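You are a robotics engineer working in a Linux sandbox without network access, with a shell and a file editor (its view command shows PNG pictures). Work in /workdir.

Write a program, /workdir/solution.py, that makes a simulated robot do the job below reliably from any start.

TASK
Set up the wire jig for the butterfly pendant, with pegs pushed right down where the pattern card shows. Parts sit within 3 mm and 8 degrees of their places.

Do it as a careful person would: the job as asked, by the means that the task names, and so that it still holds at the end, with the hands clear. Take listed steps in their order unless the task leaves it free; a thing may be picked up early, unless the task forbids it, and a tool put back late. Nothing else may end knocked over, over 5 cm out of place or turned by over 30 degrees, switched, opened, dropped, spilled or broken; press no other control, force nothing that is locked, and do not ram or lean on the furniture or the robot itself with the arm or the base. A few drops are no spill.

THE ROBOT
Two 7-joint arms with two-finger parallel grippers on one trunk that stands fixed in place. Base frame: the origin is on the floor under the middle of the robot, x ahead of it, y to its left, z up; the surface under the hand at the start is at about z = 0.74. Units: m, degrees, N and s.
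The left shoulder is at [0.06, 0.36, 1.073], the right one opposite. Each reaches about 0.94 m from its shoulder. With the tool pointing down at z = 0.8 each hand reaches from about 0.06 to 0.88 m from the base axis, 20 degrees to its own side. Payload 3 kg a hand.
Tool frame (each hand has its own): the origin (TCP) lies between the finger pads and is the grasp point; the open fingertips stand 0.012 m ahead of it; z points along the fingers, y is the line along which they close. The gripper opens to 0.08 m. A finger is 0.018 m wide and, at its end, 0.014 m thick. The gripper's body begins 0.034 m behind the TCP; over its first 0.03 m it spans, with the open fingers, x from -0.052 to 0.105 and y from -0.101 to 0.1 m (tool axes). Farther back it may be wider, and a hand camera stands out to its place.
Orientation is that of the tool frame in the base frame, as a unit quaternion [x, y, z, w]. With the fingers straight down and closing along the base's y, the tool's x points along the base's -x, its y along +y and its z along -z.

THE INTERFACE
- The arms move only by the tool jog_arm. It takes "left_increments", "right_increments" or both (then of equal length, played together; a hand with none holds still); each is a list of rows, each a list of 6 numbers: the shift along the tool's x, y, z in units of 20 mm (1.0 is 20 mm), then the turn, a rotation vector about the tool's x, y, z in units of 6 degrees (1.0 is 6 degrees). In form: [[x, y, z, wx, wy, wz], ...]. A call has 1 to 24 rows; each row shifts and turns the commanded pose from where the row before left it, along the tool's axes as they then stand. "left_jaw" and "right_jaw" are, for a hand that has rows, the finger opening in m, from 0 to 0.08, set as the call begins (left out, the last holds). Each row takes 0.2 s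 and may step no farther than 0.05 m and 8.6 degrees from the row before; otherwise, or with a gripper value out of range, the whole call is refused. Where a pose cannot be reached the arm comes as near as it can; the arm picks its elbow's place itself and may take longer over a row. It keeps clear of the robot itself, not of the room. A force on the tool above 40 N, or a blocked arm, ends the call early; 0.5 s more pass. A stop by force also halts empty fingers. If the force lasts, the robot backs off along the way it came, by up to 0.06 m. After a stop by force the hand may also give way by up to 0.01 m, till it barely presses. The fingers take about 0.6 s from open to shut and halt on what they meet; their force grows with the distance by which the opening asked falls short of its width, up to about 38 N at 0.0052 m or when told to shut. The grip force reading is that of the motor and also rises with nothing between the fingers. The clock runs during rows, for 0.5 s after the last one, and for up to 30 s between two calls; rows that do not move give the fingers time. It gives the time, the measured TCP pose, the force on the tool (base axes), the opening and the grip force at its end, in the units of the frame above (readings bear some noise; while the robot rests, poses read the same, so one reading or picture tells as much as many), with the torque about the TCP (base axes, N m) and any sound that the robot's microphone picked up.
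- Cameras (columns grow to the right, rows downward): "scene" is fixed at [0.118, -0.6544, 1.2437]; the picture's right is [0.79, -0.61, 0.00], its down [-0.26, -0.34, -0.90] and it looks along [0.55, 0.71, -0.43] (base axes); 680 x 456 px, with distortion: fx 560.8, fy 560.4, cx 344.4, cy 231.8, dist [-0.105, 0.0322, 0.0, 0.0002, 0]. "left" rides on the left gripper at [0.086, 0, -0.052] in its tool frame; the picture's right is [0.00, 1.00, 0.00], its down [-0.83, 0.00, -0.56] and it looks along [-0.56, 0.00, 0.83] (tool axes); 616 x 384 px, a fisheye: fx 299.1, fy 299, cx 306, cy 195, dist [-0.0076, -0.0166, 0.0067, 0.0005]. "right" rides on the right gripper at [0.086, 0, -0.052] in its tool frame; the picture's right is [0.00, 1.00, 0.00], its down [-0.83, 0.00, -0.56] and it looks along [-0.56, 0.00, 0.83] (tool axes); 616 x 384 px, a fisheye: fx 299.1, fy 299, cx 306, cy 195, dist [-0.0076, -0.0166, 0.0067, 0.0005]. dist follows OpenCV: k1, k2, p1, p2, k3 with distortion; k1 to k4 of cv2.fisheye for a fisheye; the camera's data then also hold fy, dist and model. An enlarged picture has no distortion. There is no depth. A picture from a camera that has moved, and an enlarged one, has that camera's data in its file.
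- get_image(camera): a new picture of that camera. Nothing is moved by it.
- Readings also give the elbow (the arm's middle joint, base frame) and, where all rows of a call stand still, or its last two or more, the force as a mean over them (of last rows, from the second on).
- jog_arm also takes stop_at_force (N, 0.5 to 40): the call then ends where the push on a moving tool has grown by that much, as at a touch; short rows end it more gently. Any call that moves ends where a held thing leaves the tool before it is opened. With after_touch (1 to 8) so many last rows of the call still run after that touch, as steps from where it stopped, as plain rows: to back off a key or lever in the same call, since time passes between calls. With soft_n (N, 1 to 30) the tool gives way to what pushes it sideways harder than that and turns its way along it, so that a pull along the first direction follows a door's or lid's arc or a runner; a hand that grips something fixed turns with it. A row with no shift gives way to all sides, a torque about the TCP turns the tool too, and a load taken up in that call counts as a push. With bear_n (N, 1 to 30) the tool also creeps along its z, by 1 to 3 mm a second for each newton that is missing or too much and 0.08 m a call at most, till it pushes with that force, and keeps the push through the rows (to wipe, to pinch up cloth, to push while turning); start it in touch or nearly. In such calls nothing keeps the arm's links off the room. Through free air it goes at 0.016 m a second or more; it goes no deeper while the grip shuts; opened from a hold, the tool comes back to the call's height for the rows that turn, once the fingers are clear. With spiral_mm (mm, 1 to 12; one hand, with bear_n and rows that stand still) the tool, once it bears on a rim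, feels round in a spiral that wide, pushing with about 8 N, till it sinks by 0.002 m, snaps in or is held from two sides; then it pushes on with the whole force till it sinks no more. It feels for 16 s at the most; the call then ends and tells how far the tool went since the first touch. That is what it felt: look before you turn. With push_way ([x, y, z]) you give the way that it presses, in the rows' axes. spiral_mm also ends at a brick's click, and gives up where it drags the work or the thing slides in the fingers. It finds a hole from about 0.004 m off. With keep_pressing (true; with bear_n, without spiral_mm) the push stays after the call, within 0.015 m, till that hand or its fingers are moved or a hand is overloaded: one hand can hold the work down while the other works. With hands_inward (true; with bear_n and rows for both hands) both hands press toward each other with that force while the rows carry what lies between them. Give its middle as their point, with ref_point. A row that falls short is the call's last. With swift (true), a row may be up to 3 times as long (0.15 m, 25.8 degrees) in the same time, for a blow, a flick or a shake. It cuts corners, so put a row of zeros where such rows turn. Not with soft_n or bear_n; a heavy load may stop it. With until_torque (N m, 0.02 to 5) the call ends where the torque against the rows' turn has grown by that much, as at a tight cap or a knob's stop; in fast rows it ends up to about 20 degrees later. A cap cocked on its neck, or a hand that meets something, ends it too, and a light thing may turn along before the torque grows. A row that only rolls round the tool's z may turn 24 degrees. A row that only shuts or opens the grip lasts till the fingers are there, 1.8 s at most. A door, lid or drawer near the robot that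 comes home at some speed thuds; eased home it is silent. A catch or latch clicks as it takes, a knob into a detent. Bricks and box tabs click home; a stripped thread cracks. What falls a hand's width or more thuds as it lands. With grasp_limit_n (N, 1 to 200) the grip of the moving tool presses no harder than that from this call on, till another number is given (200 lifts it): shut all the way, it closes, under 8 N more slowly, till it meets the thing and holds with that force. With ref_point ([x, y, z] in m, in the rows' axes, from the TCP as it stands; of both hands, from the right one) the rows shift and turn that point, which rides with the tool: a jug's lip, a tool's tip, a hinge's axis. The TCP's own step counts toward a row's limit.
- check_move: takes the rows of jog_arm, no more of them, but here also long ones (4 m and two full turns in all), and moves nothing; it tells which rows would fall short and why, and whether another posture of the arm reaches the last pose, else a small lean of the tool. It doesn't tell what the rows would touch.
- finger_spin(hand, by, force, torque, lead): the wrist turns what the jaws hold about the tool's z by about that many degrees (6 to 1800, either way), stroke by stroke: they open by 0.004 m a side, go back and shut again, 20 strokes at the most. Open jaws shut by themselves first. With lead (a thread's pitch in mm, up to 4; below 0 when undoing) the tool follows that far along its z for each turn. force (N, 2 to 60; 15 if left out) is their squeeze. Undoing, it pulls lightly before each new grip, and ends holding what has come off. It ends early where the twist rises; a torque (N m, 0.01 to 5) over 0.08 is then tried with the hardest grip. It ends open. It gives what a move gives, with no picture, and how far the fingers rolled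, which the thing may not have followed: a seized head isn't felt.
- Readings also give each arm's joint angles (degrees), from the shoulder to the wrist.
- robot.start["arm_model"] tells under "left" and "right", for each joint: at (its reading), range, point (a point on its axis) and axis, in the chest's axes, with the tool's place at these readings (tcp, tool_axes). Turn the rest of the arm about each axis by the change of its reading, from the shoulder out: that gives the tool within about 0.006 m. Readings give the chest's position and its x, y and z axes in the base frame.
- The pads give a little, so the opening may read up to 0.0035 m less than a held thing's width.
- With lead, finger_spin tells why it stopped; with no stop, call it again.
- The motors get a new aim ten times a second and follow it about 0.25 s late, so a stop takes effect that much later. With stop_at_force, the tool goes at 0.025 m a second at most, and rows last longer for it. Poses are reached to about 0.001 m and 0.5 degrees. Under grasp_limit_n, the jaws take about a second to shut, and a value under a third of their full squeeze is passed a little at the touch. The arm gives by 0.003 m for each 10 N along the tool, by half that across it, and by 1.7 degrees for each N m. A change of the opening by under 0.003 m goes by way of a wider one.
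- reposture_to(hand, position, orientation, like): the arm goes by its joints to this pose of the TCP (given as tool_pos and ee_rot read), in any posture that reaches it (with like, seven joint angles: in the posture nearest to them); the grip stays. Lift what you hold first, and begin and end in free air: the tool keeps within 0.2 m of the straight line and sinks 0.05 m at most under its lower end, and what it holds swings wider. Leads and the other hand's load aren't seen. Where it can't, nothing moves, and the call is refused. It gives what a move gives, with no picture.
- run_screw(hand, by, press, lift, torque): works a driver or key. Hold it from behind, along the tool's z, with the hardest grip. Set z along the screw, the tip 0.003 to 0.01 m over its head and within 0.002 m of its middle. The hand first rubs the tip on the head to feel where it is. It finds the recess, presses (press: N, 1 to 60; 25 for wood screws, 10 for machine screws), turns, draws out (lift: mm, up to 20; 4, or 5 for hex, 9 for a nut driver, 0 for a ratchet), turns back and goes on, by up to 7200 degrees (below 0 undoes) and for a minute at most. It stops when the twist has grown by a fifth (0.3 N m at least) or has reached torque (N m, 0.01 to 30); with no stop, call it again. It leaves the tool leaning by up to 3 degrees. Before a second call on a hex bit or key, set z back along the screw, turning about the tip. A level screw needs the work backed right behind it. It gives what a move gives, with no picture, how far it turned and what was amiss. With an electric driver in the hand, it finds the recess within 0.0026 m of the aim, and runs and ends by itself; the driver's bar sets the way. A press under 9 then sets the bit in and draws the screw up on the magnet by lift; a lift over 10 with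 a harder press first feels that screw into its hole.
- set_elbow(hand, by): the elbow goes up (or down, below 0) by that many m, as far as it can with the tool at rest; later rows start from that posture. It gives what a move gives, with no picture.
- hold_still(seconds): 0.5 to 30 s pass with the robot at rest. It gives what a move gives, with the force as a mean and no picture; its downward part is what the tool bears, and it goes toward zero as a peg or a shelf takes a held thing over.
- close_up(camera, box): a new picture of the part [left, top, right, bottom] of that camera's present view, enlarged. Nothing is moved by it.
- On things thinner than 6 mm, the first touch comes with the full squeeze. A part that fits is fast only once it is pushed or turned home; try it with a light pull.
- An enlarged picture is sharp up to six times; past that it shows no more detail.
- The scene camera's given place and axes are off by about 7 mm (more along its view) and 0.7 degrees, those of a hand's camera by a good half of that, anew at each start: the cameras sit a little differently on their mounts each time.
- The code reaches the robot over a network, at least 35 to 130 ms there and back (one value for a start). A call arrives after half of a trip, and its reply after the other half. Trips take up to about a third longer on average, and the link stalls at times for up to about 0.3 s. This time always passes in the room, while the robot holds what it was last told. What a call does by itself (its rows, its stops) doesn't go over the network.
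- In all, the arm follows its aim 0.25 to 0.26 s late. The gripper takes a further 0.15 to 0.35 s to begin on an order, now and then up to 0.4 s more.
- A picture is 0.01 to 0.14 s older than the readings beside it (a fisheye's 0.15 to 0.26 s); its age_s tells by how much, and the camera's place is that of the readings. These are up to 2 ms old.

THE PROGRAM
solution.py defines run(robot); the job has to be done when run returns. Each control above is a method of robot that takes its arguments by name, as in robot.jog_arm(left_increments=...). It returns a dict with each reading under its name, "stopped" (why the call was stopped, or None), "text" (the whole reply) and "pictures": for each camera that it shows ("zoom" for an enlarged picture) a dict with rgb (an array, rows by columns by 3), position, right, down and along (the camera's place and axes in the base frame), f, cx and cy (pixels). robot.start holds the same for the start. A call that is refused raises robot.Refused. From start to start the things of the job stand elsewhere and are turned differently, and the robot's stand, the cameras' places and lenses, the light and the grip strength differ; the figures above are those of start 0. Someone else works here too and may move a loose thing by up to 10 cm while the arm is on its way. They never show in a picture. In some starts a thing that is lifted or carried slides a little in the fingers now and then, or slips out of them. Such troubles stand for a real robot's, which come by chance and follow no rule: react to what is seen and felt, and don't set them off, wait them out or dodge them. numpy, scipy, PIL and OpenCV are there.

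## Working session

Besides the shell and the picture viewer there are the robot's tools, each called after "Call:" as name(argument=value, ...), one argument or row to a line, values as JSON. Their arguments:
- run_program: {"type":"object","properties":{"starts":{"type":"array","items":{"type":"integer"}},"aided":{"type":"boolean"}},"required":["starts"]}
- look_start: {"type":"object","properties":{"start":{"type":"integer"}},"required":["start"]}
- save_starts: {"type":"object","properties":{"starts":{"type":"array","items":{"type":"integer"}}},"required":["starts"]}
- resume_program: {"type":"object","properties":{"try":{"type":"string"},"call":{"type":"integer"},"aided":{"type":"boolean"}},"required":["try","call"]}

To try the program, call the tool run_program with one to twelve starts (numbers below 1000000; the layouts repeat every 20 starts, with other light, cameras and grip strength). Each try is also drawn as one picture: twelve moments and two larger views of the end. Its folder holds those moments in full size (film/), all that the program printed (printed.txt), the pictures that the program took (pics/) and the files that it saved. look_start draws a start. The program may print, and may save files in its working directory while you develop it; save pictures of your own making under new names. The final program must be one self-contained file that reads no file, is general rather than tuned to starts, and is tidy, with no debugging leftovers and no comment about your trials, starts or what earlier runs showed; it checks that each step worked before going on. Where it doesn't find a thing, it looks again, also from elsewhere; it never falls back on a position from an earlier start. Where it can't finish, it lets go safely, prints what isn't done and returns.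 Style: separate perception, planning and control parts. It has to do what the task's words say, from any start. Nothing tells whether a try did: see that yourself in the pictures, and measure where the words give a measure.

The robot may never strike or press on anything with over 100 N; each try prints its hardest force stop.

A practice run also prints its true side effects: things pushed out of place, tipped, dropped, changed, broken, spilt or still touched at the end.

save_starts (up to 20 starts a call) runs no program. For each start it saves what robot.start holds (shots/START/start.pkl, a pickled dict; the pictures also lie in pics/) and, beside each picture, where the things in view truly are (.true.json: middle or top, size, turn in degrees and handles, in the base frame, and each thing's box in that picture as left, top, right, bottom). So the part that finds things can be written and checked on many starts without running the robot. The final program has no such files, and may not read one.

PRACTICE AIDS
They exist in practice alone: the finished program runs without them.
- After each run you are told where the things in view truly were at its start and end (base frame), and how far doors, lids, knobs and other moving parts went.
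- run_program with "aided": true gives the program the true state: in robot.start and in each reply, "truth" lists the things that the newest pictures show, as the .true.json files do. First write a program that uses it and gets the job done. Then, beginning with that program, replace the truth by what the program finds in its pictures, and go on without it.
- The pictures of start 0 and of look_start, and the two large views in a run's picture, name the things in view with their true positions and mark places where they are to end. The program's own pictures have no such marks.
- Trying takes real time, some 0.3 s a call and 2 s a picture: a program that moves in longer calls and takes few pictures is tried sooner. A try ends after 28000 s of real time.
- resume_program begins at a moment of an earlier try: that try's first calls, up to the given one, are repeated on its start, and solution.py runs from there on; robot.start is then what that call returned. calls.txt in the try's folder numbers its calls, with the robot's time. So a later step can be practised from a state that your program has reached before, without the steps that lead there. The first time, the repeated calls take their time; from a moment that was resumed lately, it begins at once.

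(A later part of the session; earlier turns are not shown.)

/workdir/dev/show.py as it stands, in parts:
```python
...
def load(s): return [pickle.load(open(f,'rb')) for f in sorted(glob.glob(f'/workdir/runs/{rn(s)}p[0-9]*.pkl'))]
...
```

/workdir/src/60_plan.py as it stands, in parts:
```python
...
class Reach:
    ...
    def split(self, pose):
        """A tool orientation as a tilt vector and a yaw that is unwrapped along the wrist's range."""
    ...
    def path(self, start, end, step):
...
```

```bash
cd /workdir; cat src/40_pegs.py; cat dev/rec.py; ls runs/023_start2004/pics | head -20; cat runs/023_start2004/pics/$(ls runs/023_start2004/pics | grep json | tail -1)
```

```text
# ----------------------------------------------------------------------------
# Perception: pegs
# ----------------------------------------------------------------------------

def circle(centre, axis, radius, count=20):
    first = unit(np.cross(axis, np.eye(3)[np.argmin(np.abs(axis))]))
    angles = np.arange(count)[:, None] * 2 * np.pi / count
    return centre + radius * (np.cos(angles) * first + np.sin(angles) * np.cross(axis, first))


@dataclass(eq=False)
class Peg:
    """A peg by its shoulder, where the pin leaves the head, and its axis towards the pin's tip."""
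    colour: str
    shoulder: np.ndarray
    axis: np.ndarray
    sunk: bool = False

    @property
    def radius(self):
        return HEAD_RADIUS[self.colour]

    @property
    def middle(self):
        return self.at(-HEAD_LENGTH / 2)

    @property
    def upright(self):
        return self.axis[2] < -0.9

    @property
    def lying(self):
        return abs(self.axis[2]) <= 0.9

    def at(self, distance):
        return self.shoulder + distance * self.axis

    def carried_by(self, motion):
        return Peg(self.colour, motion.to_world(self.shoulder), motion.R @ self.axis)

    def parts(self):
        """Corner points of the head, and of the pin unless that is sunk in a hole."""
        ring = circle(0.0, self.axis, 1.0)
        head = [(-HEAD_LENGTH, self.radius - CHAMFER), (CHAMFER - HEAD_LENGTH, self.radius), (0.0, self.radius)]
        pin = [(0.0, PIN_RADIUS), (PIN_LENGTH - 0.002, PIN_RADIUS), (PIN_LENGTH, TIP_RADIUS)]
        profiles = [head] if self.sunk else [head, pin]
        return [np.vstack([self.at(along) + radius * ring for along, radius in profile]) for profile in profiles]

    def surface(self):
        head = [circle(self.at(along), self.axis, self.radius) for along in np.linspace(-HEAD_LENGTH, 0, 10)]
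        pin = [circle(self.at(along), self.axis, PIN_RADIUS, 8) for along in np.linspace(0, PIN_LENGTH - 0.002, 8)]
        return np.vstack([*head, *pin, circle(self.at(PIN_LENGTH), self.axis, TIP_RADIUS, 8)])


def paint_likeness(rgb, colour, ground=None):
    """From 0 to 1, how much each pixel looks like a peg of this colour."""
    red, green, blue = cv2.split(rgb.astype(np.float32) / 255)
    value = np.maximum(np.maximum(red, green), blue)
    scale = value + 0.03
    glare = ramp(value, 0.88, 0.96)
    if colour == "gold":
        bleached = ramp(green, 0.9, 0.96) * ramp(green - blue, 0.08, 0.2)
        yellow = np.maximum(ramp((green - blue) / scale, 0.28, 0.40), bleached)
        return yellow * ramp((red - green) / scale, -0.14, -0.05)
    if colour == "red":
        return ramp((red - np.maximum(green, blue)) / scale + 0.16 * glare, 0.36, 0.60)
    if colour == "green":
        return ramp((green - np.maximum(red, blue)) / scale, 0.10, 0.30)
    if colour == "blue":
        deep = ramp((blue - green) / scale, 0.14, 0.34) * ramp((green - red) / scale, -0.02, 0.14)
        return np.maximum(deep, ramp(blue, 0.88, 0.96) * ramp(blue - red, 0.14, 0.26))
    saturation = (value - np.minimum(np.minimum(red, green), blue)) / scale
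    shade = value * (1 + 3 * np.clip(tints(rgb)[0], -0.03, 0.12))
    limit = np.clip(0.62 * (np.percentile(shade, 35) if ground is None else ground), 0.15, 0.34)
    return ramp(shade + 0.6 * np.maximum(saturation - 0.22, 0), 1.25 * limit, 0.75 * limit)


def peg_patch(view, colour, point, step, slabs=()):
    """A patch weighted for a peg; a slab may hide the peg, and its shaded side may pass for black."""
    patch = Patch(view, point, 0.036, step)
    patch.weigh(paint_likeness(patch.rgb, colour))
    for slab in slabs:
        top = patch.cover([slab.corners()[:4]]) > 0
        if not slab.covers(point, -0.008):
            patch.weight[top] = np.maximum(patch.weight[top], -0.1)
        if colour == "black":
            sides = (patch.cover([slab.corners()]) > 0) & ~top
            patch.weight[sides] = np.minimum(patch.weight[sides], 0.0)
    return patch


def resting_peg(colour, stance, place):
    """A peg at rest with its head's middle over place[:2]; lying, it points towards place[2] degrees."""
    manner, floor = stance
    if manner == "lying":
        height, axis = HEAD_RADIUS[colour], np.array([np.cos(np.radians(place[2])), np.sin(np.radians(place[2])), 0.0])
    else:
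        height, axis = HEAD_LENGTH / 2 + PIN_LENGTH * (manner == "on its pin"), UP if manner == "on its head" else -UP
    middle = np.array([place[0], place[1], floor + height])
    return Peg(colour, middle + axis * HEAD_LENGTH / 2, axis, manner == "seated")


def stances_near(point, slabs):
    """The (manner, floor height) pairs in which a peg could rest near a point."""
    tops = [slab.top for slab in slabs if slab.covers(point, 0.012)]
    loose = itertools.product(("on its pin", "on its head", "lying"), tops + [TABLE_Z])
    return [("seated", top) for top in tops] + list(loose)


def can_rest(peg, stance, slabs):
    if stance[1] == TABLE_Z:
        return not any(slab.covers(peg.middle, 0.002) for slab in slabs)
    return any(slab.top == stance[1] and slab.covers(peg.middle, -0.012 * (stance[0] == "seated")) for slab in slabs)


@dataclass
class Sighting:
    """What one view says about one peg: for each stance, the best placing and its merit."""
    colour: str
    pegs: dict
    merits: dict
    agreement: float
    distance: float
    weight: float


def sight_peg(view, colour, point, slabs):
    """Try a peg's outline in each stance on the blob at a point; None if none fits."""
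    patch = peg_patch(view, colour, point, 0.0005, slabs)

    def placed(stance, shift, yaw):
        height = resting_peg(colour, stance, (0, 0, 0)).middle[2]
        return resting_peg(colour, stance, (*patch.on_level(patch.middle + shift, height)[:2], yaw))

    pegs, scores = {}, {}
    for stance in stances_near(point, slabs):
        for yaw in range(0, 360, 12) if stance[0] == "lying" else [0]:
            score, shift = patch.best_shift(placed(stance, np.zeros(2), yaw).parts(), 14)
            if score > scores.get(stance, 0) and can_rest(placed(stance, shift, yaw), stance, slabs):
                pegs[stance], scores[stance] = placed(stance, shift, yaw), score
    if not pegs:
        return None
    best = max(scores, key=scores.get)
    agreement = patch.agreement(pegs[best].parts(), 4)
    merits = {stance: score / scores[best] for stance, score in scores.items()}
    distance = np.linalg.norm(point - view.pose.p)
    weight = agreement * (view.focal[0] / distance) ** 2
    return Sighting(colour, pegs, merits, agreement, distance, weight) if agreement > 0.45 else None


def refine_peg(view, peg, stance, slabs):
    """The exact place of a peg whose stance is known."""
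    patch = peg_patch(view, peg.colour, peg.middle, 0.00025, slabs)
    count = 3 if peg.lying else 2
    place = best_near(lambda x: patch.score(resting_peg(peg.colour, stance, x).parts()),
                      [*peg.middle[:2], heading(peg.axis)][:count], [0.001, 0.001, 6][:count])
    return resting_peg(peg.colour, stance, place)


def outline_strength(view, peg, shifts):
    """For each shift of a peg, how clear an edge the view shows all along its outline."""
    patch = Patch(view, peg.middle, 0.036, 0.00025)
    outline = cv2.findContours(patch.cover(peg.parts()), cv2.RETR_EXTERNAL, cv2.CHAIN_APPROX_NONE)[0][0][::3, 0]
    segments = np.stack([outline, np.roll(outline, 3, axis=0)], axis=1)
    moves = patch.project(peg.middle + shifts) - patch.middle
    return edge_strength(slopes_of(patch.rgb, 1.8), segments + moves[:, None, None])


def shows_peg(view, peg, slabs):
    """Whether a peg is at its place, by its colour or, under glare, by its outline."""
    return (peg_patch(view, peg.colour, peg.middle, 0.0005, slabs).agreement(peg.parts(), 4) > 0.4
            or outline_strength(view, peg, box_points((-0.0015, -0.0015, 0), (0.0015, 0.0015, 0), 0.0004)).max() > 0.42)


def stands_at(view, peg, slabs):
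    """Whether a slanting view shows an upright peg at its place, and no higher."""
    sideways = unit(np.cross(UP, peg.middle - view.pose.p))
    shifts = box_points((-0.001, 0, -0.002), (0.001, 0, PIN_LENGTH), 0.0004) @ [sideways, np.zeros(3), UP]
    return shifts[outline_strength(view, peg, shifts).argmax(), 2] < 0.003 and shows_peg(view, peg, slabs)


def facing_edges(radius):
    """Short segments along a peg's edges as seen from +x, with its axis along z and its head's middle at zero."""
    def arc(radius, across, along):
        return np.column_stack([radius * np.sqrt(1 - (across / radius) ** 2), across, np.full_like(across, along)])

    curves = [arc(TIP_RADIUS, np.linspace(-0.001, 0.001, 7), PIN_LENGTH)]
    for side in (1, -1):
        curves += [arc(side * (radius - CHAMFER), np.linspace(-1, 1, 11) * (radius - 0.003), -HEAD_LENGTH),
                   arc(radius, side * np.linspace(0.003, radius - 0.001, 7), -CHAMFER / 2),
                   np.linspace([0, side * PIN_RADIUS, 0.0075], [0, side * PIN_RADIUS, 0.01], 4)]
    return np.vstack([np.stack([curve[:-1], curve[1:]], axis=1) for curve in curves]) + HEAD_LENGTH / 2 * UP


def fit_held_peg(view, expected):
    """How the fingers hold a peg by its head, in the tool frame; None if the view does not show that.

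    The pads leave it free to shift along the tool's x and z and to tilt about its y.
    """
    edges, eye = facing_edges(expected.radius), view.tool.to_local(view.pose.p)
    sight = unit((expected.middle - eye) * [1, 0, 1])
    ways = np.array([np.cross([0, 1, 0], sight), [0, 1, 0], sight])
    middle, tilt = expected.middle * [1, 0, 1], np.degrees(np.arctan2(expected.axis[0], expected.axis[2]))

    def merit(slopes, shifts, turn):
        points = edges @ rot("y", tilt + turn).T + middle + (shifts @ ways)[:, None, None]
        departure = np.abs(shifts) @ [5, 5, 12] + 0.001 * abs(turn)
        return edge_strength(slopes, view.project(view.tool.to_world(points))) - departure

    pixels_per_metre = view.focal[0] / np.linalg.norm(middle - eye)
    coarse, fine = (slopes_of(view.rgb, blur * pixels_per_metre) for blur in (0.0003, 0.00015))
    shifts = np.array(list(itertools.product(range(-20, 21), range(-1, 2), range(-3, 4)))) * [0.0004, 0.0005, 0.002]
    turns = np.arange(-30, 31, 2.5)
    merits = np.array([merit(coarse, shifts, turn) for turn in turns])
    best_turn, best_shift = np.unravel_index(merits.argmax(), merits.shape)
    x = [*shifts[best_shift], turns[best_turn]]
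    for level in (coarse, fine):
        x = best_near(lambda x: merit(level, x[None, :3], x[3])[0], x, [0.0002, 0.0002, 0.001, 1.5])
    axis = rot("y", tilt + x[3]) @ UP
    peg = Peg(expected.colour, middle + x[:3] @ ways + axis * HEAD_LENGTH / 2, axis)
    return peg if merit(fine, x[None, :3], x[3])[0] > 0.3 else None


class Track:
    """One peg as known from all its sightings; parallax between them helps to tell its stance."""

    def __init__(self, sighting):
        self.colour, self.sightings = sighting.colour, []
        self.stance = self.peg = None
        self.add(sighting)

    @property
    def confidence(self):
        return sum(sighting.agreement for sighting in self.sightings)

    def gap_to(self, sighting):
        nearest = self.sightings[-1]
        gaps = [np.linalg.norm(peg.middle - nearest.pegs[stance].middle)
                for stance, peg in sighting.pegs.items() if stance in nearest.pegs]
        return min(gaps, default=np.inf) if sighting.colour == self.colour else np.inf

    def add(self, sighting):
        """Take in a sighting; the last one in the list gives the place."""
        if sighting.distance < CLOSE_RANGE:
            unchanged = sighting.merits.get(self.stance, 0) > 0.8
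            self.sightings = (self.sightings[-3:] if unchanged else []) + [sighting]
        else:
            self.sightings.append(sighting)
            self.sightings.sort(key=lambda s: s.weight)
        self.stance = max(self.sightings[-1].pegs, key=self._support)
        self.peg = self.sightings[-1].pegs[self.stance]

    def _support(self, stance):
        place = self.sightings[-1].pegs[stance].middle
        merit = np.average([s.merits.get(stance, 0.5) for s in self.sightings],
                           weights=[s.weight for s in self.sightings])
        spread = np.mean([np.linalg.norm(s.pegs[stance].middle - place) if stance in s.pegs else 0.01
                          for s in self.sightings])
        unusual = stance[0] == "on its head" or stance[1] > TABLE_Z and stance[0] != "seated"
        return merit - 30 * spread - 0.1 * unusual


def steepness(view, point):
    return angle_between(point - view.pose.p, -UP)


def coloured_spots(view):
    """(colour, point at peg height) for each peg-sized blob that a view shows from above."""
    below = np.array([*view.pose.p[:2], TABLE_Z + 0.015])
    reach = 1.2 * (view.pose.p[2] - below[2])
    flat, points = view.rectified(Pose(below, np.eye(3)), (reach, reach), 0.0015)
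    seen = view.sees(points) & (np.linalg.norm(points - below, axis=-1) < reach)
    ground = cv2.medianBlur(np.ascontiguousarray(flat[..., 1]), 41) / 255 * 1.2
    for colour, radius in HEAD_RADIUS.items():
        likeness = (paint_likeness(flat, colour, ground) * seen).astype(np.float32)
        blob = cv2.GaussianBlur(likeness, (0, 0), 400 * radius) - cv2.GaussianBlur(likeness, (0, 0), 1700 * radius)
        for point in points[(blob > 0.22) & (blob == ndimage.maximum_filter(blob, 15))]:
            if view.sees(circle(point, UP, radius + 0.005)).all():
                yield colour, point



# ---- development recorder ----
import pickle as _pk, traceback as _tb
np.set_printoptions(suppress=True,linewidth=200,precision=4)
_LOG=open('log.txt','w')
def log(*a): print(*a,file=_LOG,flush=True)
class Recorder:
    def __init__(s,robot):
        s._r=robot;s.start=robot.start;s.Refused=robot.Refused;s.n=0;s.c=0;s.state={k:v for k,v in robot.start.items() if k.startswith(('left_','right_','time'))};s.tag='';s.truth=robot.start.get('truth');s.job=None
    def __getattr__(s,name):
        f=getattr(s._r,name)
        def call(**kw):
            rep=f(**kw);s.c+=1
            s.state.update({k:v for k,v in rep.items() if k.startswith(('left_','right_','time'))})
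            st='/'.join(fr.name for fr in _tb.extract_stack()[:-1] if fr.name in _NAMES)
            if rep.get('stopped') or 'stop_at_force' in kw or 'bear_n' in kw or 'grip' in st:
                h='left' if 'left_increments' in kw else 'right'
                log(f'    c{s.c} {st} {h} {rep[h+"_tool_pos"]} F{rep[h+"_ft_force"]} w{rep[h+"_grip_width"]} {str(rep.get("stopped") or "")[:150]}')
            if rep.get('pictures') and 'camera' in kw:
                s.truth=rep.get('truth');sc=s.job.scene;held=s.job.arms[kw['camera']].held
                pic=dict(list(rep['pictures'].values())[0]);c=s.job.arms[kw['camera']].correction
                pic.update(lut=s.job.arms[kw['camera']].balance,heights=sc.heights.astype(np.float16),cam=kw['camera'],box=kw.get('box'),tag=st,state=dict(s.state),truth=s.truth,cor=c and (c.p,c.R),call=s.c,
                           slabs=[(b.frame.p,b.frame.R,b.size) for b in sc.slabs if b],card=sc.card and (sc.card.p,sc.card.R),seated={c:sc.pattern[c] for c in sc.seated},held=held and (held.colour,held.shoulder,held.axis),
                           tracks=[(t.colour,t.peg.shoulder,t.peg.axis,t.stance,t.confidence) for t in sc.tracks],cur=_CUR and (_CUR[0].colour,_CUR[0].peg.shoulder,_CUR[0].peg.axis,_CUR[0].stance))
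                _pk.dump(pic,open(f'p{s.n:03d}.pkl','wb'))
                if 'survey' not in st: log(f'  p{s.n} c{s.c} t{s.state["time"]} {st} {kw["camera"]}')
                s.n+=1
            return rep
        return call
_NAMES={'survey','locate_plate','read_card','check_plate','search','handle','pick','hand_over','seat','push_home','put_down','clear_hands','approach','grip','lift','let_go','park'}
_CUR=[]
def _wrap(owner,name,after):
    f=owner[name] if isinstance(owner,dict) else getattr(owner,name)
    def g(*a,**k):
        r=f(*a,**k);after(r,*a);return r
    if isinstance(owner,dict): owner[name]=g
    else: setattr(owner,name,g)
def _pg(p): return p and f'{p.colour} {p.shoulder.round(4)} {p.axis.round(2)}'
def _np(t,sc):
    _CUR[:]=[t] if t else []
    log('NEXT',t and (_pg(t.peg),t.stance[0],round(float(t.confidence),1)))
_wrap(globals(),'next_peg',_np)
_wrap(Planner,'plan',lambda p,s:log('  PLAN',_pg(s.peg),p and f'{p.picker}>{p.placer} {p.cell and cell_name(p.cell)} lean{p.lean} yaw{s.reaches[p.picker].split(p.grasp.pose)[1]:.0f} at {p.grasp.pose.p.round(4)} w{p.grasp.width:.4f} d{(s.obstacles.distances(p.grasp.pose,p.grasp.opening)*1e3).round(1)}'))
_wrap(globals(),'refine_peg',lambda r,v,p,*a:log('  REFINE',((r.middle-p.middle)*1e3).round(1),round(angle_between(r.axis,p.axis))))
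_wrap(globals(),'fit_held_peg',lambda r,v,p,*a:log('  HELD',_pg(p),'->',_pg(r)))
_wrap(globals(),'follow_plate',lambda r,v,f:log('  PLATE',r and ((r.p-f.p)*1e3).round(1)))
_wrap(Job,'survey',lambda r,j:log('SURVEY',j.scene.plate.frame.p,len(j.scene.blocks),[(t.colour[:3],*t.peg.middle[:2].round(2).tolist(),t.stance[0][-4:],round(float(t.confidence),1)) for t in j.scene.tracks if t.colour!='green']))
_wrap(Setback,'__init__',lambda r,s,m:log('SETBACK',m))
def run(robot):
    r=Recorder(robot);r.job=Job(r);r.job.run()
000_left.json
000_left.png
000_right.json
000_right.png
000_scene.json
000_scene.png
005_left.json
005_left.png
007_left.json
007_left.png
009_left.json
009_left.png
012_left.json
012_left.png
016_right.json
016_right.png
018_right.json
018_right.png
020_right.json
020_right.png
{"position": [0.8423, 0.5481, 0.9701], "right": [0.9588, -0.2841, 0.0008], "down": [-0.2603, -0.8772, 0.4034], "along": [-0.1139, -0.387, -0.915], "f": 416.8, "cx": 307.8, "cy": 385.5, "age_s": 0.192}
```

```bash
cd /workdir; cat > dev/listpics.py <<'E'
import sys,json,glob,os,numpy as np
d='/workdir/runs/'+sys.argv[1]
lo,hi=int(sys.argv[2]),int(sys.argv[3])
calls={int(l.split()[0]):l.split()[1] for l in open(d+'/calls.txt')}
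for f in sorted(glob.glob(d+'/pics/*.json'),key=lambda f:int(os.path.basename(f).split('_')[0])):
    n=int(os.path.basename(f).split('_')[0])
    if not lo<=n<=hi: continue
    j=json.load(open(f))
    if 'dist' in j: continue
    p=np.array(j['position']);a=np.array(j['along'])
    from PIL import Image
    w,h=Image.open(f[:-5]+'.png').size
    r=a+np.array(j['right'])*(w/2-j['cx'])/j['f']+np.array(j['down'])*(h/2-j['cy'])/j['f']
    q=p+r*(0.75-p[2])/r[2]
    print(os.path.basename(f)[:-5],'z%.2f'%p[2],q[:2].round(3),int(j['f']),end=' | ')
E
python dev/listpics.py 023_start2004 200 760
```

```text
201_zoom z0.95 [ 0.766 -0.248] 415 | 203_zoom z0.86 [ 0.791 -0.289] 819 | 211_zoom z0.85 [0.759 0.004] 529 | 212_zoom z0.85 [0.827 0.043] 1058 | 220_zoom z0.86 [0.766 0.007] 878 | 225_zoom z0.93 [0.806 0.115] 417 | 227_zoom z0.88 [0.827 0.139] 881 | 254_zoom z1.02 [1.26  0.103] 921 | 258_zoom z0.99 [0.732 0.027] 416 | 260_zoom z0.94 [ 0.847 -0.245] 423 | 264_zoom z0.83 [ 0.897 -0.255] 781 | 270_zoom z0.83 [ 0.81  -0.054] 501 | 271_zoom z0.83 [ 0.94  -0.018] 1065 | 278_zoom z0.84 [ 0.822 -0.05 ] 829 | 282_zoom z0.93 [ 0.769 -0.121] 418 | 285_zoom z0.85 [ 0.797 -0.143] 889 | 307_zoom z1.02 [1.264 0.105] 921 | 311_zoom z0.99 [0.732 0.026] 418 | 313_zoom z0.92 [ 0.804 -0.101] 413 | 316_zoom z0.93 [ 0.761 -0.427] 417 | 319_zoom z0.85 [ 0.748 -0.396] 894 | 337_zoom z0.84 [ 0.775 -0.038] 516 | 338_zoom z0.84 [ 0.865 -0.092] 1073 | 346_zoom z0.85 [ 0.783 -0.044] 872 | 348_zoom z0.93 [0.805 0.114] 418 | 352_zoom z0.83 [0.83 0.14] 825 | 366_zoom z0.91 [0.522 0.005] 420 | 371_zoom z0.92 [ 0.556 -0.022] 413 | 374_zoom z0.85 [0.528 0.003] 893 | 391_zoom z0.84 [0.83  0.014] 517 | 392_zoom z0.84 [ 0.917 -0.034] 1066 | 400_zoom z0.85 [0.839 0.009] 860 | 406_zoom z0.93 [ 0.808 -0.101] 415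 | 409_zoom z0.89 [ 0.892 -0.092] 418 | 412_zoom z0.92 [ 0.846 -0.108] 417 | 414_zoom z0.93 [ 0.809 -0.101] 415 | 417_zoom z0.83 [ 0.842 -0.108] 850 | 443_zoom z1.02 [1.259 0.104] 923 | 447_zoom z0.98 [ 0.727 -0.029] 415 | 452_zoom z0.99 [ 0.789 -0.205] 417 | 457_zoom z0.99 [0.799 0.203] 422 | 459_zoom z0.98 [ 0.73  -0.027] 417 | 464_zoom z0.97 [ 0.797 -0.097] 415 | 467_zoom z0.97 [ 0.407 -0.391] 415 | 469_zoom z0.97 [ 0.565 -0.389] 415 | 471_zoom z0.97 [ 0.725 -0.388] 418 | 475_zoom z0.97 [ 0.82  -0.347] 418 | 477_zoom z0.97 [ 0.404 -0.213] 413 | 479_zoom z0.97 [ 0.564 -0.219] 415 | 481_zoom z0.97 [ 0.724 -0.223] 418 | 484_zoom z0.97 [ 0.812 -0.197] 415 | 486_zoom z0.97 [ 0.395 -0.047] 415 | 488_zoom z0.97 [ 0.56  -0.053] 420 | 490_zoom z0.94 [ 0.735 -0.012] 413 | 492_zoom z0.99 [ 0.79  -0.204] 416 | 497_zoom z0.99 [0.799 0.202] 417 | 499_zoom z0.99 [ 0.731 -0.025] 420 | 504_zoom z0.99 [ 0.728 -0.006] 418 | 507_zoom z0.97 [ 0.405 -0.391] 415 | 509_zoom z0.97 [ 0.565 -0.389] 417 | 511_zoom z0.97 [ 0.727 -0.388] 418 | 515_zoom z0.97 [ 0.819 -0.345] 417 | 517_zoom z0.97 [ 0.401 -0.213] 415 | 519_zoom z0.93 [ 0.33  -0.133] 418 | 522_zoom z0.93 [ 0.29  -0.081] 422 | 526_zoom z0.99 [ 0.79  -0.204] 418 | 530_zoom z0.99 [0.797 0.202] 417 | 532_zoom z0.98 [ 0.729 -0.027] 416 | 537_zoom z0.98 [ 0.298 -0.073] 420 | 540_zoom z0.97 [ 0.404 -0.391] 418 | 542_zoom z0.97 [ 0.566 -0.389] 418 | 544_zoom z0.97 [ 0.724 -0.387] 415 | 547_zoom z0.97 [ 0.819 -0.347] 418 | 549_zoom z0.97 [ 0.403 -0.214] 417 | 552_zoom z0.97 [ 0.563 -0.22 ] 418 | 554_zoom z0.97 [ 0.726 -0.223] 417 | 557_zoom z0.97 [ 0.814 -0.196] 416 | 561_zoom z0.97 [ 0.393 -0.047] 413 | 564_zoom z0.97 [ 0.559 -0.055] 418 | 568_zoom z0.95 [ 0.736 -0.015] 422 | 573_zoom z0.99 [ 0.788 -0.203] 413 | 577_zoom z0.99 [0.798 0.202] 418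 | 580_zoom z0.99 [ 0.73  -0.026] 418 | 585_zoom z1.00 [ 0.727 -0.006] 418 | 589_zoom z0.97 [ 0.405 -0.392] 417 | 591_zoom z0.97 [ 0.566 -0.387] 417 | 593_zoom z0.97 [ 0.726 -0.389] 416 | 596_zoom z0.97 [ 0.821 -0.345] 418 | 600_zoom z0.97 [ 0.404 -0.212] 415 | 602_zoom z0.97 [ 0.562 -0.22 ] 418 | 605_zoom z0.97 [ 0.725 -0.223] 417 | 608_zoom z0.97 [ 0.815 -0.197] 418 | 610_zoom z0.97 [ 0.393 -0.045] 413 | 612_zoom z0.97 [ 0.559 -0.055] 415 | 614_zoom z0.97 [ 0.717 -0.103] 416 | 617_zoom z0.97 [ 0.798 -0.068] 416 | 621_zoom z0.97 [0.39  0.046] 418 | 623_zoom z0.97 [0.559 0.053] 416 | 625_zoom z0.97 [0.684 0.033] 418 | 627_zoom z0.97 [0.797 0.069] 418 | 631_zoom z0.97 [0.403 0.213] 416 | 633_zoom z0.97 [0.564 0.22 ] 417 | 635_zoom z0.97 [0.724 0.22 ] 415 | 638_zoom z0.97 [0.812 0.196] 420 | 641_zoom z0.97 [0.406 0.391] 413 | 643_zoom z0.97 [0.565 0.387] 416 | 645_zoom z0.97 [0.726 0.388] 422 | 648_zoom z0.97 [0.819 0.347] 417 | 651_zoom z0.97 [ 0.403 -0.543] 420 | 653_zoom z0.97 [ 0.566 -0.533] 415 | 655_zoom z0.97 [ 0.723 -0.531] 418 | 657_zoom z0.97 [ 0.826 -0.498] 416 | 660_zoom z0.97 [0.405 0.54 ] 420 | 663_zoom z0.97 [0.565 0.533] 415 | 665_zoom z0.97 [0.724 0.528] 417 | 667_zoom z0.97 [0.827 0.497] 420 | 688_zoom z1.02 [1.258 0.103] 921 | 692_zoom z0.98 [0.73  0.026] 415 | 694_zoom z0.93 [ 0.806 -0.1  ] 420 | 698_zoom z0.92 [ 0.346 -0.217] 411 | 701_zoom z0.92 [ 0.808 -0.101] 415 | 704_zoom z0.89 [ 0.891 -0.092] 418 | 707_zoom z0.92 [ 0.846 -0.108] 418 | 709_zoom z0.93 [ 0.809 -0.099] 417 | 711_zoom z0.88 [ 0.841 -0.108] 878 | 737_zoom z1.02 [1.263 0.106] 926 | 740_zoom z0.99 [0.731 0.023] 422 | 745_zoom z0.94 [0.737 0.012] 417 | 750_zoom z0.99 [ 0.789 -0.204] 418 | 754_zoom z0.99 [0.799 0.204] 420 | 759_zoom z0.98 [0.73  0.027] 415 | 
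```

```bash
cd /workdir; cat > dev/mont.py <<'E'
import sys,cv2,numpy as np,glob
d='/workdir/runs/'+sys.argv[1]+'/pics/'
ims=[]
for n in sys.argv[2:]:
    f=glob.glob(d+'%03d_*.png'%int(n))[0]
    im=cv2.imread(f);im=cv2.resize(im,(440,440)) ;cv2.putText(im,n,(5,22),0,0.8,(0,255,255),2);ims.append(im)
while len(ims)%3: ims.append(ims[0]*0)
cv2.imwrite('/workdir/dev/m1.png',np.vstack([np.hstack(ims[i:i+3]) for i in range(0,len(ims),3)]))
E
python dev/mont.py 023_start2004 282 285 313 414 417 711
```

```text
(no output)
```

View /workdir/dev/m1.png

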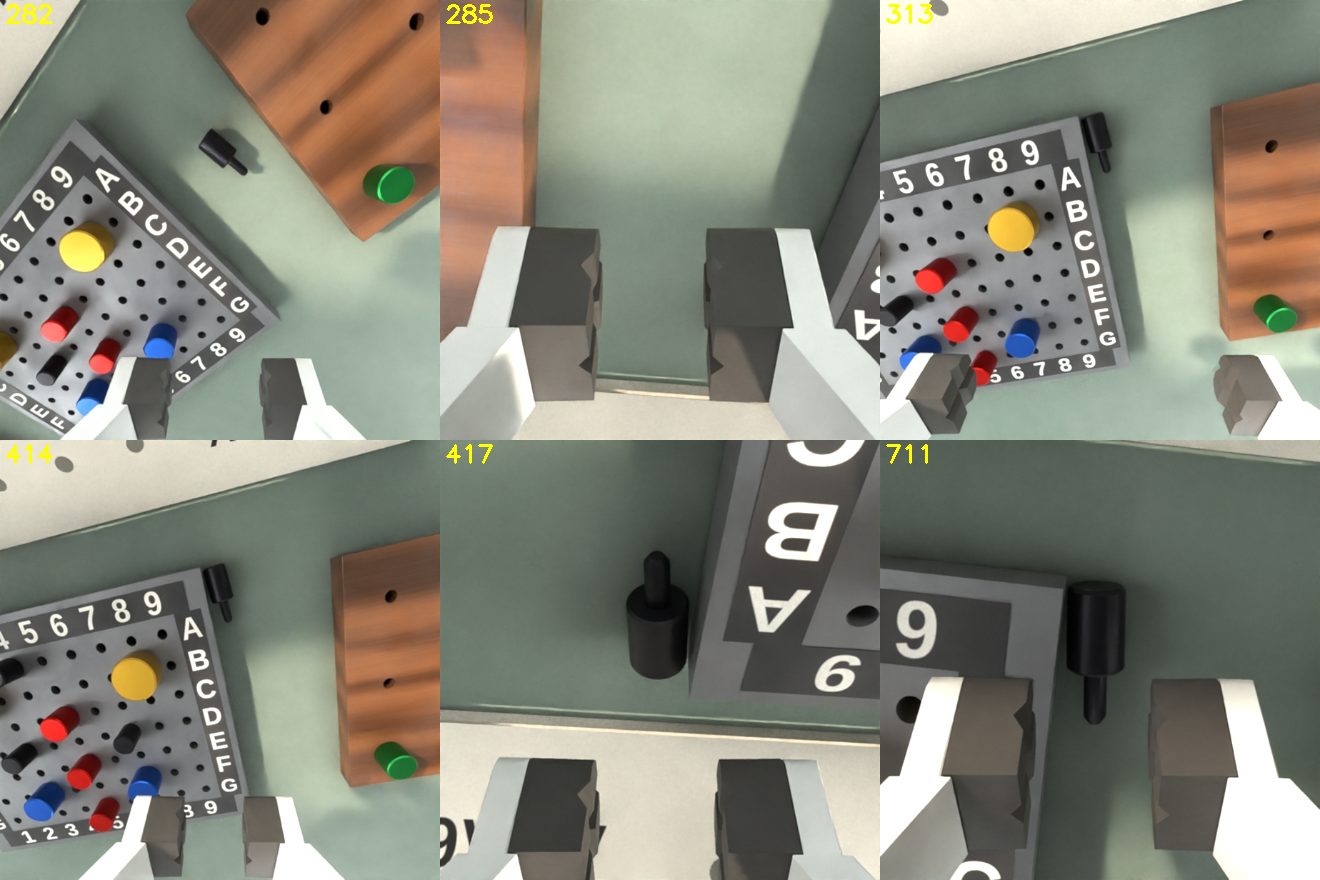

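```bash
cd /workdir; python dev/listpics.py 023_start2025 200 560
```

```text
209_zoom z1.02 [1.068 0.266] 693 | 213_zoom z0.99 [0.624 0.06 ] 422 | 217_zoom z0.94 [ 0.711 -0.178] 411 | 219_zoom z0.87 [ 0.688 -0.183] 834 | 225_zoom z0.86 [0.605 0.102] 533 | 226_zoom z0.86 [0.648 0.138] 1058 | 235_zoom z0.87 [0.609 0.103] 905 | 238_zoom z0.93 [0.82  0.369] 422 | 242_zoom z0.95 [ 0.685 -0.088] 415 | 244_zoom z0.87 [ 0.652 -0.11 ] 772 | 262_zoom z0.84 [0.637 0.07 ] 510 | 263_zoom z0.84 [ 0.708 -0.005] 1059 | 271_zoom z0.85 [0.643 0.063] 855 | 277_zoom z0.93 [ 0.741 -0.098] 416 | 280_zoom z0.93 [ 0.754 -0.28 ] 418 | 282_zoom z0.85 [ 0.715 -0.283] 772 | 298_zoom z0.84 [0.57  0.114] 521 | 299_zoom z0.84 [0.673 0.113] 1063 | 308_zoom z0.85 [0.578 0.114] 863 | 312_zoom z0.93 [0.802 0.411] 422 | 316_zoom z0.93 [0.822 0.37 ] 415 | 320_zoom z0.93 [ 0.743 -0.099] 416 | 324_zoom z0.89 [0.868 0.33 ] 415 | 328_zoom z0.88 [0.819 0.337] 903 | 356_zoom z1.02 [1.066 0.268] 696 | 359_zoom z0.98 [0.627 0.057] 413 | 363_zoom z0.97 [0.851 0.317] 519 | 367_zoom z1.03 [0.838 0.292] 666 | 370_zoom z0.94 [0.771 0.276] 413 | 372_zoom z0.87 [0.743 0.286] 843 | 380_zoom z0.86 [0.534 0.062] 531 | 381_zoom z0.86 [0.575 0.023] 1061 | 389_zoom z0.88 [0.536 0.06 ] 913 | 391_zoom z0.93 [0.8   0.405] 414 | 393_zoom z0.93 [0.826 0.296] 530 | 397_zoom z0.91 [ 0.807 -0.113] 420 | 399_zoom z0.83 [ 0.767 -0.126] 844 | 412_zoom z0.91 [ 0.471 -0.043] 417 | 414_zoom z0.93 [ 0.499 -0.016] 415 | 418_zoom z0.84 [ 0.472 -0.043] 881 | 435_zoom z0.84 [0.607 0.06 ] 508 | 436_zoom z0.84 [0.658 0.15 ] 1054 | 445_zoom z0.86 [0.611 0.067] 871 | 449_zoom z1.00 [0.856 0.293] 662 | 452_zoom z1.03 [0.838 0.292] 666 | 456_zoom z0.99 [ 0.755 -0.171] 422 | 460_zoom z0.99 [0.771 0.307] 420 | 462_zoom z0.91 [0.839 0.447] 417 | 465_zoom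 z0.99 [ 0.754 -0.173] 415 | 468_zoom z0.99 [0.77  0.307] 416 | 470_zoom z0.91 [0.841 0.449] 420 | 473_zoom z0.98 [ 0.761 -0.175] 410 | 476_zoom z0.99 [0.77  0.306] 418 | 478_zoom z0.93 [0.806 0.407] 418 | 482_zoom z0.99 [ 0.758 -0.174] 417 | 485_zoom z0.99 [0.769 0.31 ] 423 | 487_zoom z0.99 [0.626 0.059] 418 | 489_zoom z0.98 [0.8   0.398] 416 | 492_zoom z0.97 [ 0.407 -0.39 ] 413 | 494_zoom z0.97 [ 0.566 -0.39 ] 418 | 496_zoom z0.97 [ 0.724 -0.387] 418 | 499_zoom z0.97 [ 0.821 -0.346] 418 | 502_zoom z0.97 [ 0.406 -0.213] 416 | 504_zoom z0.97 [ 0.563 -0.219] 418 | 506_zoom z0.97 [ 0.723 -0.224] 411 | 509_zoom z0.97 [ 0.8   -0.214] 422 | 513_zoom z0.97 [ 0.394 -0.046] 415 | 516_zoom z0.97 [ 0.559 -0.056] 420 | 518_zoom z0.97 [ 0.716 -0.106] 418 | 522_zoom z1.01 [ 0.807 -0.069] 495 | 526_zoom z0.97 [0.393 0.043] 418 | 529_zoom z0.94 [0.634 0.033] 416 | 532_zoom z0.99 [ 0.757 -0.172] 416 | 535_zoom z0.99 [0.768 0.31 ] 415 | 537_zoom z0.99 [0.627 0.061] 423 | 539_zoom z1.00 [0.646 0.03 ] 418 | 543_zoom z0.97 [ 0.403 -0.389] 422 | 545_zoom z0.97 [ 0.568 -0.392] 413 | 547_zoom z0.97 [ 0.726 -0.386] 418 | 550_zoom z0.97 [ 0.82  -0.344] 413 | 554_zoom z0.97 [ 0.403 -0.215] 420 | 556_zoom z0.97 [ 0.563 -0.218] 415 | 558_zoom z0.97 [ 0.725 -0.223] 420 | 
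```

View /workdir/runs/023_start2025/film.png

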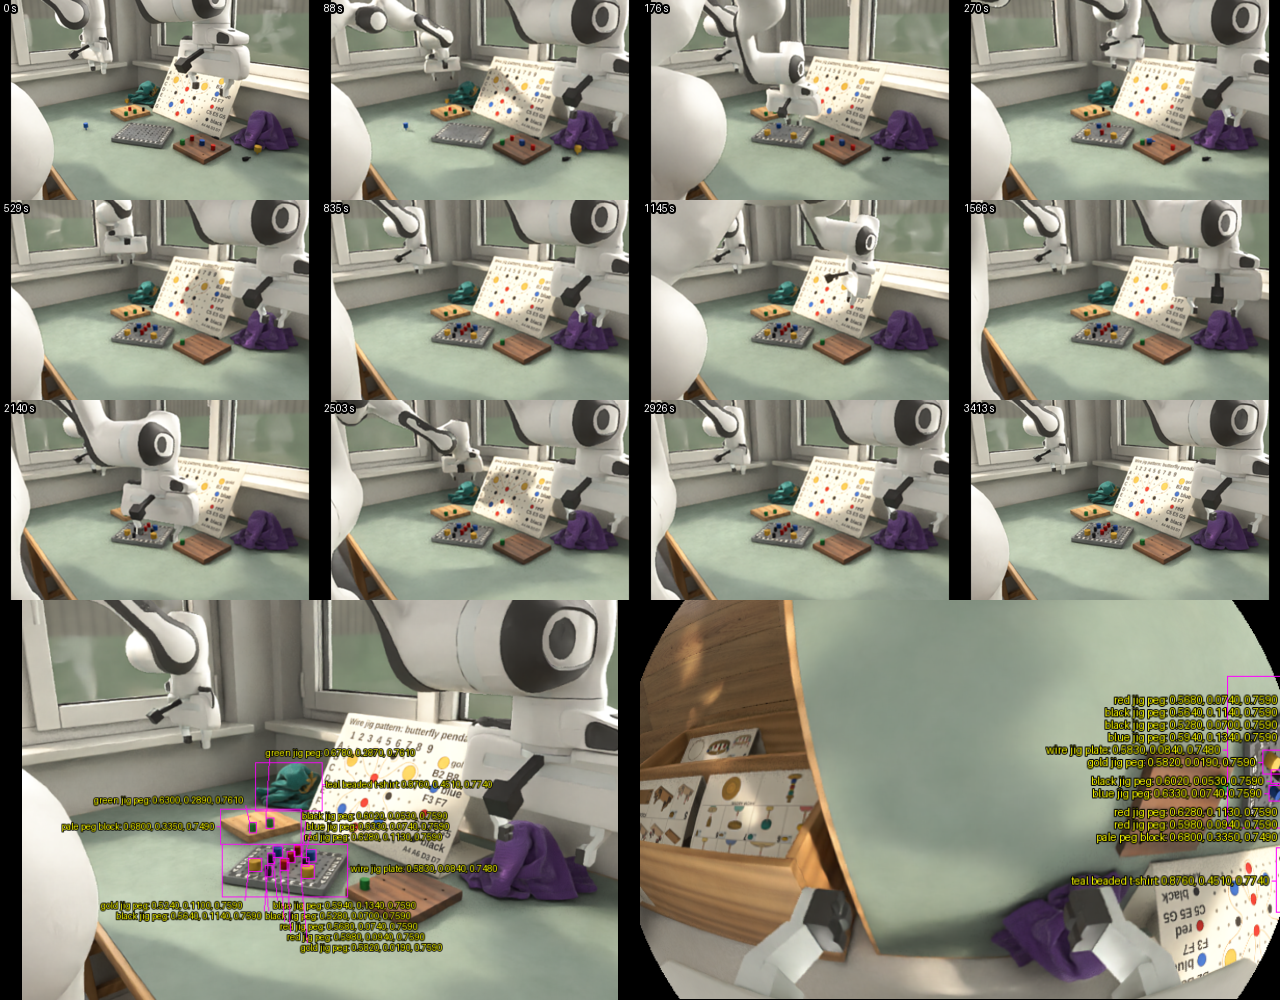

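```bash
cd /workdir; python dev/mont.py 023_start2025 238 316 324 328 363 393 449 452 312; sed -n 326,336p runs/023_start2025/calls.txt
```

```text
326 632.5 s close_up
327 634.3 s jog_arm
328 635.9 s jog_arm
329 636.6 s jog_arm
330 637.8 s jog_arm
331 639.8 s jog_arm
332 643.2 s jog_arm
333 643.3 s close_up
334 643.5 s close_up
335 644.7 s jog_arm
336 646.3 s jog_arm
```

View /workdir/dev/m1.png

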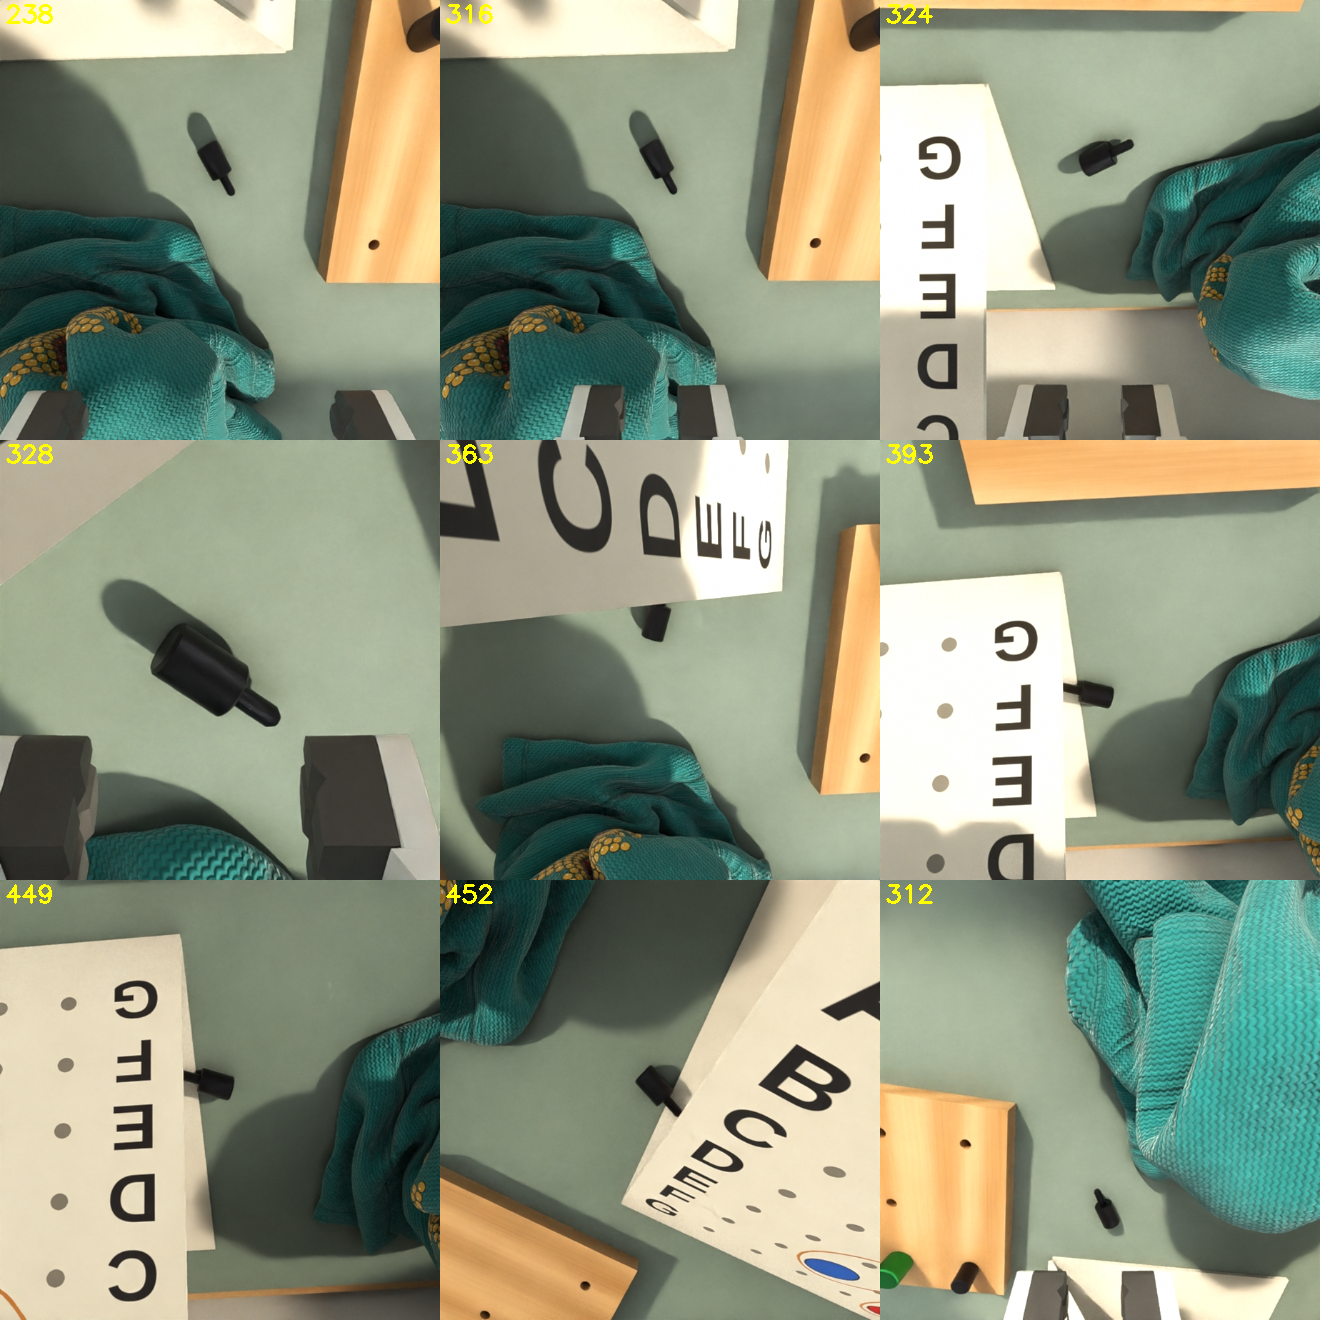

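```bash
cd /workdir; cp solution.py dev/solution_v23.py; cp -r src dev/src_v23; cat dev/t_moves.py; ls dev; cat dev/ed.py
```

```text
from show import *
pat=sys.argv[1]
last={}
for name,p in recs(pat):
    run=name.split(':')[0]
    for t in p['truth'] or []:
        if 'peg' in t['name'] and 'block' not in t['name']: continue
        key=(run,t['name'])
        c=np.array(t['centre'])
        if key in last:
            d=np.linalg.norm(c-last[key][0])
            if d>0.0015: print(name,t['name'],'moved',((c-last[key][0])*1e3).round(1),'since',last[key][1],p['tag'],'call',p['call'])
        last[key]=(c,name+' '+p['tag']+' c%d'%p['call'])
base0.py
base1.py
build.sh
cal.pkl
cal.py
cast.pkl
ed.py
geo.py
ho.py
lib.py
listpics.py
m.py
m1.png
mont.py
rec.py
replay.py
scenes_a.png
scenes_b.png
short.py
show.py
solution_v23.py
src_v23
survey.py
survey.txt
t_cal.py
t_cal2.py
t_card.py
t_card0.py
t_cast.py
t_col.py
t_dbg.py
t_held.py
t_moves.py
t_pick.py
t_plan.py
t_reach.py
t_replan.py
t_scene.py
t_seat.py
t_show.py
t_stance.py
t_tight.py
t_top.py
t_wb.py
t_x.py
v1.png
v2.png
worlds.pkl
def sub(f,a,b):
    f='/workdir/src/'+f;s=open(f).read(); assert s.count(a)>=1,(f,a); open(f,'w').write(s.replace(a,b,1))
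def cut(f,a,b,new):
    f='/workdir/src/'+f;s=open(f).read(); i=s.index(a); j=s.index(b,i+1) if b else len(s); open(f,'w').write(s[:i]+new+s[j:])
```

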